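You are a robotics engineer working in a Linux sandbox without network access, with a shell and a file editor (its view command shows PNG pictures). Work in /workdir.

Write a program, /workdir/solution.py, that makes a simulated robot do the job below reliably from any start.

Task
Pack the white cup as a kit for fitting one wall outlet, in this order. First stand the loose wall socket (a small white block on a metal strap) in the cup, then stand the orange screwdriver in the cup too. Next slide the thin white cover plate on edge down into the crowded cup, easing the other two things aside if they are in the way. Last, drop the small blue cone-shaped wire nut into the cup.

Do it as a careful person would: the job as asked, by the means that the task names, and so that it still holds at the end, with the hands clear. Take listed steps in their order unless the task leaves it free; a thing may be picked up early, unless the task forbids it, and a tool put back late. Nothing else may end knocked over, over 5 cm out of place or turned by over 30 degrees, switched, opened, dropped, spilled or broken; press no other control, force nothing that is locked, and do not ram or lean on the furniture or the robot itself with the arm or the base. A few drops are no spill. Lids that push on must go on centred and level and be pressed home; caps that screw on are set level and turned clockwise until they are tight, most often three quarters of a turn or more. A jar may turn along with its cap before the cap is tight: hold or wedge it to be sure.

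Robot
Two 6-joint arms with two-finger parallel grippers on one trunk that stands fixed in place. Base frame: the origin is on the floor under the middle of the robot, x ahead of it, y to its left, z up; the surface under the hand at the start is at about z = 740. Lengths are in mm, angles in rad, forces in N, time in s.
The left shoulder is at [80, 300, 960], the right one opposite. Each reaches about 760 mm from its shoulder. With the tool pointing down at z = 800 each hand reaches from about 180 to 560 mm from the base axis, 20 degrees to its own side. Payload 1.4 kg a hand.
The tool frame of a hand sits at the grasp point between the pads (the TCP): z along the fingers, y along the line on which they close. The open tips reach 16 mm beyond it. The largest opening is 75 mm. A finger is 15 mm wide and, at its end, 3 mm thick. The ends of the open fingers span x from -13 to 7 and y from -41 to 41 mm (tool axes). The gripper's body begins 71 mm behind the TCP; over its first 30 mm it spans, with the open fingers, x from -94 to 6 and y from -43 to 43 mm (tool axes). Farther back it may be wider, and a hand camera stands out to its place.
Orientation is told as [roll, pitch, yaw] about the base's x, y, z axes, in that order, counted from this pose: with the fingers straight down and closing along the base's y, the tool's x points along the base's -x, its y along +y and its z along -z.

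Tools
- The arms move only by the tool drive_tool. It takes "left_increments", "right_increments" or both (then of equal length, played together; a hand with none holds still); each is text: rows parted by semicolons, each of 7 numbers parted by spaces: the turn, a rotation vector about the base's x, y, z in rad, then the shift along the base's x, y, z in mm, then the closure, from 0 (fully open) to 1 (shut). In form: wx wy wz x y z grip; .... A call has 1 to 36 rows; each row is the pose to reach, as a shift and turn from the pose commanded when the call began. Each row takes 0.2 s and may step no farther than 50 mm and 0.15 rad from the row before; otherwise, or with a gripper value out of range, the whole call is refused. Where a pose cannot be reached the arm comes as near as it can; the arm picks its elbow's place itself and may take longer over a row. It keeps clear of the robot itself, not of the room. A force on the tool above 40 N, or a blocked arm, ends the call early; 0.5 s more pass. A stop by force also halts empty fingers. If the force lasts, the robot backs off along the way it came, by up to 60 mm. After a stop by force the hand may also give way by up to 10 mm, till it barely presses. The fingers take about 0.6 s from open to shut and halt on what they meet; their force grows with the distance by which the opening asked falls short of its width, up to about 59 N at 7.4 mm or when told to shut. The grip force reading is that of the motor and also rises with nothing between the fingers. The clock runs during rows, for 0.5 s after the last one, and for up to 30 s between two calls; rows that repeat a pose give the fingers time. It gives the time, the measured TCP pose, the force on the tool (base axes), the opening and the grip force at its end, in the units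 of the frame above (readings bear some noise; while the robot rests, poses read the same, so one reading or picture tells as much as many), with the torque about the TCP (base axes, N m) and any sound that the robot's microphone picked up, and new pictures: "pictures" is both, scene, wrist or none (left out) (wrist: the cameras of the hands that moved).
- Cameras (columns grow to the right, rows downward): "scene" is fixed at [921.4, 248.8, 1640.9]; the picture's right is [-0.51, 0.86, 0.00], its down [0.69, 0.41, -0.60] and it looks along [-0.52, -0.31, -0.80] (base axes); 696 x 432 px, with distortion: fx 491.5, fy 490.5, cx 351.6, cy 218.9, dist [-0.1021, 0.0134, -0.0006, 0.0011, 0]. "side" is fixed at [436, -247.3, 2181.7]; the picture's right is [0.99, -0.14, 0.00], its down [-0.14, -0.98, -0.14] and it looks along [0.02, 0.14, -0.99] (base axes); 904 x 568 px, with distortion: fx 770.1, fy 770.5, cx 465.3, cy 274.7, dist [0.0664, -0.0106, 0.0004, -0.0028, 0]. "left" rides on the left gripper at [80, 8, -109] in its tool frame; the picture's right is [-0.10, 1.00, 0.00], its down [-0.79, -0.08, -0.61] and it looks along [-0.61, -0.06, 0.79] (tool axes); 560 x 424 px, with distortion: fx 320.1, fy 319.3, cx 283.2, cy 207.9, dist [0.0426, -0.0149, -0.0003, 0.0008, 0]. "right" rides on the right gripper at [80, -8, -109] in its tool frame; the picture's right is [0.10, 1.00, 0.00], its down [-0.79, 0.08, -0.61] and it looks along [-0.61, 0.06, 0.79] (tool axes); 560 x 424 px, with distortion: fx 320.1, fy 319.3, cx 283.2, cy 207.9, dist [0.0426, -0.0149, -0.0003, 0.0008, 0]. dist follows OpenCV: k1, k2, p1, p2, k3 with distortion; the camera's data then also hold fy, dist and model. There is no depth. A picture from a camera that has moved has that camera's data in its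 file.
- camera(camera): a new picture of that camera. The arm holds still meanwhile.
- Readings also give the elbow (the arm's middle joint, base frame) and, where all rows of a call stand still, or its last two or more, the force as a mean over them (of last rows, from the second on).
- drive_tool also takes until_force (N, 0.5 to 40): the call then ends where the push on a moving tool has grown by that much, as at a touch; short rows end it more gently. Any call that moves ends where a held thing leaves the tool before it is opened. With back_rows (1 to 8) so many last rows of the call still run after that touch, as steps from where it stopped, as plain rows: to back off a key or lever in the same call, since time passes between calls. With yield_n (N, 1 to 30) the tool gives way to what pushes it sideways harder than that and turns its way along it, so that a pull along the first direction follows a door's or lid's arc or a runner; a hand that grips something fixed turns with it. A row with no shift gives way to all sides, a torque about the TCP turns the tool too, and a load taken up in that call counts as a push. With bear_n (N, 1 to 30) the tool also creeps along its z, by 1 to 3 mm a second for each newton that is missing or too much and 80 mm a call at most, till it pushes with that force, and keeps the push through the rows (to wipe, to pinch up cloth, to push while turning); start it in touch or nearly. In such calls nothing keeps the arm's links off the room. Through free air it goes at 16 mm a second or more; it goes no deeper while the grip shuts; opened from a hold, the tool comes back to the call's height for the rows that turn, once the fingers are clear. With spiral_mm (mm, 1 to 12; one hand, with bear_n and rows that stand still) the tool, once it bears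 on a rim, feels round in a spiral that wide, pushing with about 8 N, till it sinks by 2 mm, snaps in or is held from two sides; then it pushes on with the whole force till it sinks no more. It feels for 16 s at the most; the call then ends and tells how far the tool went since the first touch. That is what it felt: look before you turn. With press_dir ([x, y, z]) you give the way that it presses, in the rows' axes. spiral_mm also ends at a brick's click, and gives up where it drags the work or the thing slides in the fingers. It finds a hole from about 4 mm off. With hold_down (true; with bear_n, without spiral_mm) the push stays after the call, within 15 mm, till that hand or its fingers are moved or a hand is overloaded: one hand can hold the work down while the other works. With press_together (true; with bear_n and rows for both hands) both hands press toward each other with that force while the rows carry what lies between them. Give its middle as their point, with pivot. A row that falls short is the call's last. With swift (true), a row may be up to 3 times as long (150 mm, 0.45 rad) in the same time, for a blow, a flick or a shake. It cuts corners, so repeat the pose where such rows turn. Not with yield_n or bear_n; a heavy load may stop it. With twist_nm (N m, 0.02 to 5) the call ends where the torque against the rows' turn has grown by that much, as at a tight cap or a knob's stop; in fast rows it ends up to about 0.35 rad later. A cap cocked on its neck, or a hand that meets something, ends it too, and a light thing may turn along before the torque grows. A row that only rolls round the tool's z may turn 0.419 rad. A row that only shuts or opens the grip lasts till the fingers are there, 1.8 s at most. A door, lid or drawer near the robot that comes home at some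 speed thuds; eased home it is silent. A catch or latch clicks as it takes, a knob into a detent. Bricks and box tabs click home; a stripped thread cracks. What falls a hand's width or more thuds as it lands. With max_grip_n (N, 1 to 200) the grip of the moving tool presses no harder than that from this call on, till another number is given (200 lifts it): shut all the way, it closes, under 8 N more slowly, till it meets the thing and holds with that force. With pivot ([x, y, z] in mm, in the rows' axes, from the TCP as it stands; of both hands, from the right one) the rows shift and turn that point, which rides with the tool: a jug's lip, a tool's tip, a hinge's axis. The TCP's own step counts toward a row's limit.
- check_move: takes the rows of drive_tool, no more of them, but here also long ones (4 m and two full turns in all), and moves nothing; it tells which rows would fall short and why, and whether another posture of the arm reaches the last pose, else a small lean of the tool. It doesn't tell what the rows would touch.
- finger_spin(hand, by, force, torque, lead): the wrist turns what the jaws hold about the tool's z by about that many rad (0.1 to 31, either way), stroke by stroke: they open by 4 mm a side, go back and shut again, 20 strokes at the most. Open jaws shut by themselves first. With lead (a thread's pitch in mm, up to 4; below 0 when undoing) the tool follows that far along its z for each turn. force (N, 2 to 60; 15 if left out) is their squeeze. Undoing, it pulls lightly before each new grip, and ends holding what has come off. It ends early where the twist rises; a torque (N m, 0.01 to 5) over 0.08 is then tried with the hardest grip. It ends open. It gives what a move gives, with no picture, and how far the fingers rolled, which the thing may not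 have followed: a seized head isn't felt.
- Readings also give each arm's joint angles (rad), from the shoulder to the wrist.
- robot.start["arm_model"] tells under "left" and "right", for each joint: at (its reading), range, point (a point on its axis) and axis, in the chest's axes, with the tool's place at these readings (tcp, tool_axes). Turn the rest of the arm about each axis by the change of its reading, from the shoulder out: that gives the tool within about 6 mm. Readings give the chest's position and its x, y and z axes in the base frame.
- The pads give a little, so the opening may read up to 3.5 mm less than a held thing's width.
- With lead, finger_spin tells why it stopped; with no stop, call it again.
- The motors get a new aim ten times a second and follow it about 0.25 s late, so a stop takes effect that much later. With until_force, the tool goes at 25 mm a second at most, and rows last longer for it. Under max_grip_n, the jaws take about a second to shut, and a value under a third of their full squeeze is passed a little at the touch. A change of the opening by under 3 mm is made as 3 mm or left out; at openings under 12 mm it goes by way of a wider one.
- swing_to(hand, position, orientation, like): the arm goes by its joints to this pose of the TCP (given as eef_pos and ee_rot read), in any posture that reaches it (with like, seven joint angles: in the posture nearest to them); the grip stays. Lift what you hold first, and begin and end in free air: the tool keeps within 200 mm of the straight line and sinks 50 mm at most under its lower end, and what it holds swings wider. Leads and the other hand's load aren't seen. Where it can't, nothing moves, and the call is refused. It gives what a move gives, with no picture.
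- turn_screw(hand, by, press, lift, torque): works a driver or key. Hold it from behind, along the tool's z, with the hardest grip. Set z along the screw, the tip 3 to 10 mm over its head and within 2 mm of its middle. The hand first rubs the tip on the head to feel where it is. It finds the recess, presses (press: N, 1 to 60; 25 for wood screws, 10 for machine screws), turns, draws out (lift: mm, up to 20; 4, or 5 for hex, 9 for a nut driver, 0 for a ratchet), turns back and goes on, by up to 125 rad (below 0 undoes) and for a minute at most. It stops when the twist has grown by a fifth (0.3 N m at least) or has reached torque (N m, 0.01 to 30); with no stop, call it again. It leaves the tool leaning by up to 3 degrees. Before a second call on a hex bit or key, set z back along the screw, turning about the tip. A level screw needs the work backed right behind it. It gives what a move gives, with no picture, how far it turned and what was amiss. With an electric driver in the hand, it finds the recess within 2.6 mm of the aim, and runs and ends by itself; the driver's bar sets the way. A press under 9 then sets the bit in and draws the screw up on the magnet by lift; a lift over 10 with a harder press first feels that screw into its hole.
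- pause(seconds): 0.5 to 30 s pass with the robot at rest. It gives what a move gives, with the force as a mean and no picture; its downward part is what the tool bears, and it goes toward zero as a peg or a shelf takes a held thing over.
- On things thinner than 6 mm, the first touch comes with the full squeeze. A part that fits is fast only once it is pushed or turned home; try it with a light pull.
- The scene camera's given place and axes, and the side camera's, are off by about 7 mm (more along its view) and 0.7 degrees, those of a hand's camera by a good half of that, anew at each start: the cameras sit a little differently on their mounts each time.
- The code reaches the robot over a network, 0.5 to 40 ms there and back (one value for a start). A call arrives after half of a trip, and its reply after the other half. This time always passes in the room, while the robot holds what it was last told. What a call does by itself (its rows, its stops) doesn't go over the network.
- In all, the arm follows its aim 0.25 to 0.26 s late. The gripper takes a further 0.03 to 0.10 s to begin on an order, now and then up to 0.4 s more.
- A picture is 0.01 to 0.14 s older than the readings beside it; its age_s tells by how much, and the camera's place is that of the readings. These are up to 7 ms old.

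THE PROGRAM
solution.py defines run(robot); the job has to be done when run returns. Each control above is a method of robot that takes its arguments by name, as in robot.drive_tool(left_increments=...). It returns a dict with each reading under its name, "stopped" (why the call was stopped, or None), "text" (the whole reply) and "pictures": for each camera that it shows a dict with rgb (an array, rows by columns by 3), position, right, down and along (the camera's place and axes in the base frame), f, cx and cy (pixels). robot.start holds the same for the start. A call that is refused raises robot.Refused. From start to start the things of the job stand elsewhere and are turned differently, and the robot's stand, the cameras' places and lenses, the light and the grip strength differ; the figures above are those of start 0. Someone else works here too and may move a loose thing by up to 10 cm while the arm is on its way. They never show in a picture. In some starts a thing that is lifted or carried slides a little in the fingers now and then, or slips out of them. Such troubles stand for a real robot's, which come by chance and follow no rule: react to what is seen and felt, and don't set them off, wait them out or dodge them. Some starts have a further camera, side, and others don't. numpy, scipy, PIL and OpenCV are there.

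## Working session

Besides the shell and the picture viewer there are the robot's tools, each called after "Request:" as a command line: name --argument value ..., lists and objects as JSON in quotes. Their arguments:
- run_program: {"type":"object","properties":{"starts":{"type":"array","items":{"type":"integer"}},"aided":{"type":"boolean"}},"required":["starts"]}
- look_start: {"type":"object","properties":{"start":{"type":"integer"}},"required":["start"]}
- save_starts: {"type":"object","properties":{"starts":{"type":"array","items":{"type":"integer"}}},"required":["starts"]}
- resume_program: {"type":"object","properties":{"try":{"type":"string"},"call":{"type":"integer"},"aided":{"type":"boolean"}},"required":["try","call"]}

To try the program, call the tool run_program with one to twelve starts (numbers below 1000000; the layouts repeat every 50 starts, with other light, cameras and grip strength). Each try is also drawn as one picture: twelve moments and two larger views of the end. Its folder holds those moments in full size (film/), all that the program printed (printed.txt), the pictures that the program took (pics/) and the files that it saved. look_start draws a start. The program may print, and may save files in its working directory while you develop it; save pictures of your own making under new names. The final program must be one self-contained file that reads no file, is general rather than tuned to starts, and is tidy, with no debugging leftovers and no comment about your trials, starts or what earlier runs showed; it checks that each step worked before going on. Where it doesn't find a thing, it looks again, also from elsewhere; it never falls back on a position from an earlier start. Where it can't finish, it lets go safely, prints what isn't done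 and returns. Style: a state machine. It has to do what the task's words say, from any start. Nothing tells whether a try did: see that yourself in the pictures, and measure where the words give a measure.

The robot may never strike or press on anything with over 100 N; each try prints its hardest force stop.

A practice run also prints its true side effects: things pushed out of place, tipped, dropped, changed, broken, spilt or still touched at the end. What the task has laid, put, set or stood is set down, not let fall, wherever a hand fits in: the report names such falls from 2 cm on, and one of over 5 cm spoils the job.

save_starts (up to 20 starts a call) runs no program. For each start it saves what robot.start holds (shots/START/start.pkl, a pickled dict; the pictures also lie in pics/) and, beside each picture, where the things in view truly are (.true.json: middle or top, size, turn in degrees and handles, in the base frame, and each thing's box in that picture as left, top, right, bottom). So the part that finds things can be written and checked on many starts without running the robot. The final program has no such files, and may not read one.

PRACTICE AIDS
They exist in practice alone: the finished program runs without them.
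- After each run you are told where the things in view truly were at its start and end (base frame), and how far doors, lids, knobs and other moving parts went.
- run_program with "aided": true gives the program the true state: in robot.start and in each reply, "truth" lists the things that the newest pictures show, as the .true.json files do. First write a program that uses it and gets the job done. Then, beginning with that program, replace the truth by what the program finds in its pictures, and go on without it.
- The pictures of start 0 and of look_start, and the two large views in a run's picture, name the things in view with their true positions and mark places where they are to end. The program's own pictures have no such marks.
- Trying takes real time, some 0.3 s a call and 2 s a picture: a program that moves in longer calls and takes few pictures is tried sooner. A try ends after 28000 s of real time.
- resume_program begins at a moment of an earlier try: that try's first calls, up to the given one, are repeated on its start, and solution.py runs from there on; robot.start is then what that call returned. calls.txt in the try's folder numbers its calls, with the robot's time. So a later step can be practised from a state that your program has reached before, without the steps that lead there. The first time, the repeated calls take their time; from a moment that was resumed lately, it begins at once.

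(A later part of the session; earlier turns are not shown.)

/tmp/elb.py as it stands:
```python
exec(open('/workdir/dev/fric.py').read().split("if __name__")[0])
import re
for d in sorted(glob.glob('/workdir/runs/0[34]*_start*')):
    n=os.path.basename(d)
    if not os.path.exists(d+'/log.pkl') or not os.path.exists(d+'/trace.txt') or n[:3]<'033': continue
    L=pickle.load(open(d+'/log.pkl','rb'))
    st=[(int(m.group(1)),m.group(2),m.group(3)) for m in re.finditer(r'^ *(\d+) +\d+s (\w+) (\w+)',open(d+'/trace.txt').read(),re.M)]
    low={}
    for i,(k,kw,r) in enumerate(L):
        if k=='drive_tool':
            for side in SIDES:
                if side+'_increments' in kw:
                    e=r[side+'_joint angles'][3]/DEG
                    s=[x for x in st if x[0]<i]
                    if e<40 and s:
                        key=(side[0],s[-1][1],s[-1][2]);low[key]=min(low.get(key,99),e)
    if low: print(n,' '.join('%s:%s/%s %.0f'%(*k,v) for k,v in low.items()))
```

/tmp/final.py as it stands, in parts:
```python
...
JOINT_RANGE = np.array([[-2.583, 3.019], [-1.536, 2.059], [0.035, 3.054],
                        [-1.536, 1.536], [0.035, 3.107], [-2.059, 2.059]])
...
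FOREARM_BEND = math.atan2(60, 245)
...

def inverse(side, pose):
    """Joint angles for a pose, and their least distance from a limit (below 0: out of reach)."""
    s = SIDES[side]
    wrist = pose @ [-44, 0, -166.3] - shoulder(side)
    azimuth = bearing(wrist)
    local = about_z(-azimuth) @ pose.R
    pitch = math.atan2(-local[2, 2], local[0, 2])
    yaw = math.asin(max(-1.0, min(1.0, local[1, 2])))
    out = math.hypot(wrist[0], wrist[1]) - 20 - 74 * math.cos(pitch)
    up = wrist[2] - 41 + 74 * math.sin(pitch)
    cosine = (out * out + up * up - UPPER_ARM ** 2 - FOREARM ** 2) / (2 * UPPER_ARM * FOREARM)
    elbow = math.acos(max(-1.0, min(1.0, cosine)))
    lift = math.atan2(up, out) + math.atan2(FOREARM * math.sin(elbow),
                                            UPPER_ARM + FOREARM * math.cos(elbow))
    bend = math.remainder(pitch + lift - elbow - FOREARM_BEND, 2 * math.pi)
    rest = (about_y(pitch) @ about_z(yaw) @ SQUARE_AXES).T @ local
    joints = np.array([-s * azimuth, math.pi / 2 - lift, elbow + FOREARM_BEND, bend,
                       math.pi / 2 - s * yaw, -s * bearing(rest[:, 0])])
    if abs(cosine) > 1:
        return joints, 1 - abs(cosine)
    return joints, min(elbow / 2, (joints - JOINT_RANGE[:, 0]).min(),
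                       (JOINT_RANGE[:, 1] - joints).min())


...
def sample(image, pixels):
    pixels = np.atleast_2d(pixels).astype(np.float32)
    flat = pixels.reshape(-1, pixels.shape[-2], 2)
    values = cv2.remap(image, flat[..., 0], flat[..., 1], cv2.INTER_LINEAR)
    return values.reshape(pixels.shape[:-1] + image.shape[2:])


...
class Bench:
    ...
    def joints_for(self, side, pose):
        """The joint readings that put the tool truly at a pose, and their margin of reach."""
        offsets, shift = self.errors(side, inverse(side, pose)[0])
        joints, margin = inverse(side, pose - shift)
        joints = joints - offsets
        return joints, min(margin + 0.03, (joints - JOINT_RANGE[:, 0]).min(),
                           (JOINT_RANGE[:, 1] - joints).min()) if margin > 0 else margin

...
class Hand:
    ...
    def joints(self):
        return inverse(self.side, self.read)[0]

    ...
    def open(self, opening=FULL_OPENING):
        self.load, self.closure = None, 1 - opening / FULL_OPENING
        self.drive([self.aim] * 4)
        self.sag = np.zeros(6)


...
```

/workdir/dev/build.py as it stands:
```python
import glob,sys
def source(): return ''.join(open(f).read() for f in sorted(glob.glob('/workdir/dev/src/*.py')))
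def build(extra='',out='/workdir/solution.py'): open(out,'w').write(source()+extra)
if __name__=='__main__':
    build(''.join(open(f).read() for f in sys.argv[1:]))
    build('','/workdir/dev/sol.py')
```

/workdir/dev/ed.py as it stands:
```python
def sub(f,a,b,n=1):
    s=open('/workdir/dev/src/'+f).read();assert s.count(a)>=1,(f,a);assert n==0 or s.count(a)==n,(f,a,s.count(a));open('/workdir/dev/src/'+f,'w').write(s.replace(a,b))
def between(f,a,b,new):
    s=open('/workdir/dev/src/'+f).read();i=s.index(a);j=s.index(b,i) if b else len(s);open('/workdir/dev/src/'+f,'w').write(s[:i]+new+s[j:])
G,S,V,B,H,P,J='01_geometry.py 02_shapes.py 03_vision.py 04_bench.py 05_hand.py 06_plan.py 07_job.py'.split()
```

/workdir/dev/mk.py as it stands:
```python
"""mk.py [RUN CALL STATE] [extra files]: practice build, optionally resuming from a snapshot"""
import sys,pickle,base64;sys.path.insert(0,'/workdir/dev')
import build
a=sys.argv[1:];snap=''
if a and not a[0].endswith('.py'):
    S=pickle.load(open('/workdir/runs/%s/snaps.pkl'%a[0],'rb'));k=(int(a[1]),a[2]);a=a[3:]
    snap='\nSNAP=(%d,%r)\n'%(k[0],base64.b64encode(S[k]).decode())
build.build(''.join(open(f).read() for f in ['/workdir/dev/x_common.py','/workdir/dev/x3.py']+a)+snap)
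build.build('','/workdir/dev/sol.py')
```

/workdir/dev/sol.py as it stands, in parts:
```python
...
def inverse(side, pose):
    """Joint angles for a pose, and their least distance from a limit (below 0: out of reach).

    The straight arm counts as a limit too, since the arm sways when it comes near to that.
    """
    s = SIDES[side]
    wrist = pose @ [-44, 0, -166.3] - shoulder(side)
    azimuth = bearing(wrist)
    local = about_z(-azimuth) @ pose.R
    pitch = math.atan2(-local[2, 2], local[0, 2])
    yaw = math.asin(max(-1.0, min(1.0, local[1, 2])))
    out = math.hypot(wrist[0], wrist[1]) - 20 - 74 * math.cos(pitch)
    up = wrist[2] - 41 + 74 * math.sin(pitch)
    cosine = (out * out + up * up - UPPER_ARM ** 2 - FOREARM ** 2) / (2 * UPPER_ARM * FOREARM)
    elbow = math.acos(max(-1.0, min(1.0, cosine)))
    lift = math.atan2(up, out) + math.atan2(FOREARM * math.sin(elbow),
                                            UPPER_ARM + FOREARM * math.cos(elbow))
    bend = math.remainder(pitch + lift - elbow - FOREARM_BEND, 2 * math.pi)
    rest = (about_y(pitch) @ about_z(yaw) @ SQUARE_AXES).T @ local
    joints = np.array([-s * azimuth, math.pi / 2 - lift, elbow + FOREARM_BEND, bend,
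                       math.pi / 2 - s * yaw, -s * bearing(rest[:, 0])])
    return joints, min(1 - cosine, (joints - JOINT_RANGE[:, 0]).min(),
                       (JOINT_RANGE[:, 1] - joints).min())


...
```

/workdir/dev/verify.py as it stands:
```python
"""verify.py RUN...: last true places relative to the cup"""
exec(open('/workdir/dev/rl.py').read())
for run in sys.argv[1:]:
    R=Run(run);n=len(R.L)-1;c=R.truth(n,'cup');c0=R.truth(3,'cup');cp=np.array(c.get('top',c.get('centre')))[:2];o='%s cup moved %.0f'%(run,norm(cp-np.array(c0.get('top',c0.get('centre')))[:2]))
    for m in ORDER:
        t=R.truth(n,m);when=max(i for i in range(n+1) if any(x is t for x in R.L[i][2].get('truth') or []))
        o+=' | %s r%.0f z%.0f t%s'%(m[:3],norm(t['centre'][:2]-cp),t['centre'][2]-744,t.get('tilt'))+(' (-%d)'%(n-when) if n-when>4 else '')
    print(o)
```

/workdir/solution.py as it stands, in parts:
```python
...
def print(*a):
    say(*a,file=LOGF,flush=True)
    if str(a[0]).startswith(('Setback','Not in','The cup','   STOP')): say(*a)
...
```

```bash
cd /workdir && python3 dev/verify.py $(ls runs | grep ^050); python3 /tmp/elb.py | grep ^05; sed -i "s#runs/0\[34\]#runs/0[345]#" /tmp/elb.py; python3 /tmp/elb.py | grep ^05; head -40 runs/050_start2000/trace.txt
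```

```text
050_start2000 cup moved 3 | soc r22 z52 t87 | scr r17 z89 t90 | pla r12 z57 t97 | nut r30 z13 t177
050_start3008 cup moved 7 | soc r21 z52 t86 | scr r18 z89 t90 | pla r9 z57 t92 | nut r24 z6 t101
050_start40 cup moved 5 | soc r21 z52 t86 | scr r18 z89 t93 | pla r13 z57 t97 | nut r24 z38 t40
050_start4004 cup moved 5 | soc r22 z52 t87 | scr r18 z89 t96 | pla r9 z57 t92 | nut r27 z14 t40
050_start4035 cup moved 7 | soc r23 z52 t86 | scr r19 z89 t92 | pla r8 z57 t92 | nut r21 z6 t101
050_start4040 cup moved 9 | soc r20 z51 t86 | scr r19 z89 t92 | pla r13 z57 t97 | nut r26 z48 t60
050_start2000 l:locate/nut 34 l:inspect/nut 40
050_start40 l:inspect/socket 34 l:inspect/screwdriver 25 l:survey/screwdriver 37 l:inspect/plate 26 l:survey/plate 35 l:drop_nut/nut 38 l:inspect/nut 24 l:survey/nut 35
050_start4040 l:inspect/socket 38 l:inspect/screwdriver 32 l:inspect/plate 30 l:drop_nut/nut 38 l:inspect/nut 22 l:survey/nut 30
  0     0s begin socket
  0     0s survey socket
  4     7s find_cup socket
      #6 see cup 0.65/0.88  pre [-15.4  -8.  -10.7] err [ 0.7 -2.6]
      #8 see cup 0.55/0.94  pre [ -9.6  -4.3 -35. ] err [ 2.8 -0.9]
  8    20s locate socket
      #11 see socket 0.90/1.00  pre [ 4.7 -0.6 -6.7] err [-0.5 -2.1]
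 11    26s choose socket
      #11 choose 0.98 ('left', array([3., 0., 8.]), 100) [532.9 250.  752.3]
 11    26s approach socket
      #13 MISS socket 140 ['0.31 socket', '0.30 socket']
Setback: the socket is not seen where it was
 13    28s recover socket
 14    34s locate socket
      #16 see socket 0.79/1.00  pre [ 66.5 -21.3  -3.3] err [ 2.2 -1.3]
      #16 see nut 0.70/1.00  pre [-1.1 -2.1  0. ] err [ 1.3 -1.1]
 16    38s choose socket
      #16 choose 0.93 ('left', array([5., 0., 8.]), 110) [557.9 220.  752.3]
 16    38s approach socket
      #18 see socket 0.70/1.00  pre [ 0.7  1.3 -3.5] err [ 1.8 -0.3]
 18    43s grasp socket
      #20 MISS socket 20 ['0.47 socket', '0.47 socket']
Setback: the socket is not seen where it was
 20    45s recover socket
 22    54s locate socket
      #24 see socket 0.68/1.00  pre [ 1.3 -1.  -0.3] err [ 1.8 -0.1]
      #24 see nut 0.74/1.00  pre [0.7 0.5 0. ] err [1.6 0.1]
 24    58s choose socket
      #24 choose 0.93 ('left', array([5., 0., 8.]), 110) [557.9 220.  752.3]
 24    58s approach socket
      #26 see socket 0.72/1.00  pre [ 1.9 -0.1 -1.7] err [ 2.1 -0.2]
 26    62s grasp socket
      #28 see socket 0.49/1.00  pre [ 7.  -0.9 -7. ] err [ 2.4 -0.3]
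      #34 at grasp off [-3.4 -0.4 -2.9] z 3.9 [8.0, -0.6, 1.5]
      #35 gripped 32.4 34.1
 36    75s shift socket
      #41 shifted off [0.4 0.8 2.2] z -2.2 [3.0, -0.6, -0.4]
 43    85s choose socket
      #43 choose 1.37 ('left', array([-51.,   0.,  13.]), 71) None
 43    85s approach socket
```

```bash
cd /workdir && python3 - <<'E'
exec(open('dev/ed.py').read())
sub(G,'''def inverse(side, pose):
    """Joint angles for a pose, and their least distance from a limit (below 0: out of reach).

    The straight arm counts as a limit too, since the arm sways when it comes near to that.
    """
''','''def joint_margin(joints):
    """The joints' least distance from a limit. The straight arm is one too, for it sways there."""
    return min(1 - math.cos(joints[2] - FOREARM_BEND), (joints - JOINT_RANGE[:, 0]).min(),
               (JOINT_RANGE[:, 1] - joints).min())


def inverse(side, pose):
    """Joint angles for a pose, and their margin (below 0: out of reach)."""
''')
sub(G,'''    return joints, min(1 - cosine, (joints - JOINT_RANGE[:, 0]).min(),
                       (JOINT_RANGE[:, 1] - joints).min())''','''    return joints, min(1 - cosine, joint_margin(joints))''')
sub(B,'''        return joints, min(margin + 0.03, (joints - JOINT_RANGE[:, 0]).min(),
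                           (JOINT_RANGE[:, 1] - joints).min()) if margin > 0 else margin''','''        return joints, min(margin + 0.03, joint_margin(joints)) if margin > 0 else margin''')
E
python3 dev/mk.py; (SEED=1 python3 dev/t_plan.py $(seq 0 49) > /tmp/plan_s1.txt 2>&1 &); SEED=2 python3 dev/t_plan.py $(seq 0 49) > /tmp/plan_s2.txt; sleep 5; grep -h -E "NONE| 0\.[0-7][0-9] " /tmp/plan_s[12].txt | sort -n; cat dev/final.py
```

```text
 4 cup 448,171 side -1 | soc 0.55 l ->416,370 | scr 1.28 r | pla 1.25 l | nut 1.40 l
 4 cup 448,171 side -1 | soc 0.55 l ->416,370 | scr 1.28 r | pla 1.26 l | nut 1.40 l
35 cup 491,100 side +1 | soc 1.04 l | scr 1.27 r | pla 0.58 l ->440,250 | nut 1.39 l
35 cup 491,100 side +1 | soc 1.29 l | scr 1.27 r | pla 0.58 l ->440,250 | nut 1.39 l
"""final build: the sources without their trace hooks"""
import sys,re,ast,collections;sys.path.insert(0,'/workdir/dev')
import build
s=build.source().replace("    def trace(self, *args):\n        pass\n\n","")
s=re.sub(r"(?m)^ +self\.trace\(.*\n","",s)
assert 'trace' not in s
t=ast.parse(s);open(sys.argv[1] if sys.argv[1:] else '/workdir/solution.py','w').write(s)
print(len(s.split('\n')),'lines; long:',[i+1 for i,l in enumerate(s.split('\n')) if len(l)>100])
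words=collections.Counter(re.findall(r'\w+',s));names=set()
for n in ast.walk(t):
    if isinstance(n,(ast.FunctionDef,ast.ClassDef)): names.add(n.name)
    if isinstance(n,ast.Name) and isinstance(n.ctx,ast.Store): names.add(n.id)
    if isinstance(n,ast.Attribute) and isinstance(n.ctx,ast.Store): names.add(n.attr)
print('named once:',[n for n in names if words[n]==1])
for f in ast.walk(t):
    if isinstance(f,ast.FunctionDef):
        st={n.id for n in ast.walk(f) if isinstance(n,ast.Name) and isinstance(n.ctx,ast.Store)}|{a.arg for a in f.args.args}
        ld={n.id for n in ast.walk(f) if isinstance(n,ast.Name) and isinstance(n.ctx,ast.Load)}
        u=st-ld-{'_','self'}
        if u: print(f.name,'unused',u)
```

```bash
cd /workdir && python3 dev/final.py && cp solution.py dev/final_051.py && rm -rf dev/src_051 && cp -r dev/src dev/src_051 && diff dev/final_039.py solution.py; grep -n "open(\|pickle\|import " solution.py | grep -v "hand.open\|right.open\|left.open\|empty.open\|def open"; python3 -c "
import random
random.seed(7);print([5000+50*i+l for i,l in enumerate(random.sample(range(50),36))])"
```

```text
2120 lines; long: []
named once: ['__add__', '__matmul__', '__sub__']
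plate_outline unused {'eye'}
socket_outline unused {'eye'}
175a176,181
> def joint_margin(joints):
>     """The joints' least distance from a limit. The straight arm is one too, for it sways there."""
>     return min(1 - math.cos(joints[2] - FOREARM_BEND), (joints - JOINT_RANGE[:, 0]).min(),
>                (JOINT_RANGE[:, 1] - joints).min())
> 
> 
177c183
<     """Joint angles for a pose, and their least distance from a limit (below 0: out of reach)."""
---
>     """Joint angles for a pose, and their margin (below 0: out of reach)."""
194,197c200
<     if abs(cosine) > 1:
<         return joints, 1 - abs(cosine)
<     return joints, min(elbow / 2, (joints - JOINT_RANGE[:, 0]).min(),
<                        (JOINT_RANGE[:, 1] - joints).min())
---
>     return joints, min(1 - cosine, joint_margin(joints))
911,912c914
<         return joints, min(margin + 0.03, (joints - JOINT_RANGE[:, 0]).min(),
<                            (JOINT_RANGE[:, 1] - joints).min()) if margin > 0 else margin
---
>         return joints, min(margin + 0.03, joint_margin(joints)) if margin > 0 else margin
1130,1133c1132,1139
<             error = self.bench.joints_for(self.side, pose)[0] - self.joints
<             self.sag += error * np.where(error * self.way > 0, 0.9, 0.4)
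<             self.sag = np.clip(self.sag, -MAX_SAG, MAX_SAG)
<             self.follow([pose])
---
>             self.lead(pose)
> 
>     def lead(self, pose):
>         """Aim farther by what the joints have fallen short of a pose."""
>         error = self.bench.joints_for(self.side, pose)[0] - self.joints
>         self.sag += error * np.where(error * self.way > 0, 0.9, 0.4)
>         self.sag = np.clip(self.sag, -MAX_SAG, MAX_SAG)
>         self.follow([pose])
1354c1360
< def straddle_ease(side, tool, finger, grip, blocks):
---
> def straddle_ease(hand, tool, finger, grip, blocks):
1356c1362
<     return min(inverse(side, pose)[1] / 0.12, gap(blocks, pose @ grip.bulk) / 15)
---
>     return min(hand.margin(pose) / 0.12, gap(blocks, pose @ grip.bulk) / 15)
1366c1372
< def ease(side, tool, grip, blocks):
---
> def ease(hand, tool, grip, blocks):
1368c1374
<     worth = min(1.0, inverse(side, tool)[1] / 0.14)
---
>     worth = min(1.0, hand.margin(tool) / 0.14)
1371c1377
<                     inverse(side, tool + LIFT)[1] / 0.14)
---
>                     hand.margin(tool + LIFT) / 0.14)
1373c1379
<         worth = min(worth, max(straddle_ease(side, tool, finger, grip, blocks)
---
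>         worth = min(worth, max(straddle_ease(hand, tool, finger, grip, blocks)
1385c1391
< def picks(sides, grip, pose, blocks):
---
> def picks(hands, grip, pose, blocks):
1388c1394
<     for side, thing, (rank, grasp) in itertools.product(sides, ways_round(grip.form, pose),
---
>     for hand, thing, (rank, grasp) in itertools.product(hands, ways_round(grip.form, pose),
1391c1397
<         worth = ease(side, tool, grip, blocks)
---
>         worth = ease(hand, tool, grip, blocks)
1393,1394c1399,1400
<             worth -= 0.15 * rank / len(grip.grasps) + 0.02 * abs(inverse(side, tool)[0][5])
<             found.append(Pick(side, grip, thing, grasp, worth))
---
>             worth -= 0.15 * rank / len(grip.grasps) + 0.02 * abs(inverse(hand.side, tool)[0][5])
>             found.append(Pick(hand.side, grip, thing, grasp, worth))
1409c1415
< def plan_shift(grip, final, pose, blocks, near_edge):
---
> def plan_shift(hands, grip, final, pose, blocks, near_edge):
1412c1418
<     holds = picks(SIDES, grip, pose, blocks)[:10]
---
>     holds = picks(hands.values(), grip, pose, blocks)[:10]
1421c1427
<             worth = min(ease('left', spot @ final.grasps[0], final, blocks),
---
>             worth = min(ease(hands['left'], spot @ final.grasps[0], final, blocks),
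1426,1427c1432,1434
<                 both = min(worth, hold.worth, ease(hold.side, end @ hold.grasp, grip, blocks),
<                            CHEST.gap(end @ hold.grasp @ BACK @ grip.bulk) / 22)
---
>                 tool = end @ hold.grasp
>                 both = min(worth, hold.worth, ease(hands[hold.side], tool, grip, blocks),
>                            CHEST.gap(tool @ BACK @ grip.bulk) / 22)
1442c1449
<                     and ease(hand.side, tool, SHIFTING_GRIPS['plate'], blocks) > 0.5):
---
>                     and ease(hand, tool, SHIFTING_GRIPS['plate'], blocks) > 0.5):
1751a1759,1762
> 
>         def shifted(first_grip):
>             return plan_shift(self.hands, first_grip, grip, pose, blocks, self.near_edge)
> 
1755c1766
<                         for pick in picks(['left'], grip, pose, blocks)[:1]]
---
>                         for pick in picks([self.left], grip, pose, blocks)[:1]]
1758c1769
<                         for pick in picks(['right'], SHIFTING_GRIPS[form], pose, blocks)[:1]]
---
>                         for pick in picks([self.right], SHIFTING_GRIPS[form], pose, blocks)[:1]]
1760c1771
<             options.append(plan_shift(SHIFTING_GRIPS[form], grip, pose, blocks, self.near_edge))
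---
>             options.append(shifted(SHIFTING_GRIPS[form]))
1762c1773
<             options.append(plan_shift(PACKING_GRIPS[form], grip, pose, blocks, self.near_edge))
---
>             options.append(shifted(PACKING_GRIPS[form]))
1821c1832
<             hand.side, tool, finger, self.pick.grip, self.blocks(but='plate')))
---
>             hand, tool, finger, self.pick.grip, self.blocks(but='plate')))
1952,1954c1963,1971
<         """Move the load through stages (foot, lean), and tell whether it came down so far."""
<         self.left.move(*(self.standing(*stage) for stage in stages), step=step)
<         return self.foot()[2] < max(stages[-1][0][2], 0) + slack
---
>         """Move the load through stages (foot, lean), and tell whether it came down so far.
> 
>         If it stays just a little too high, the joints may have stuck, and it is led on once more.
>         """
>         poses, limit = [self.standing(*stage) for stage in stages], max(stages[-1][0][2], 0) + slack
>         self.left.move(*poses, step=step)
>         if -2 < self.foot()[2] - limit < 7:
>             self.left.lead(poses[-1])
>         return self.foot()[2] < limit
2097c2114,2115
<         print('Not in the cup: ' + ', '.join(self.todo) if self.todo else 'The cup is packed.')
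---
>         print('Not seen to be packed: ' + ', '.join(self.todo) if self.todo
>               else 'The cup is packed.')
10:import contextlib
11:import copy
12:import itertools
13:import math
15:import cv2
16:import numpy as np
[5020, 5059, 5125, 5191, 5203, 5254, 5334, 5356, 5423, 5487, 5545, 5582, 5613, 5652, 5705, 5777, 5826, 5894, 5915, 5986, 6017, 6090, 6101, 6183, 6218, 6289, 6307, 6399, 6422, 6497, 6543, 6571, 6612, 6669, 6746, 6750]
```

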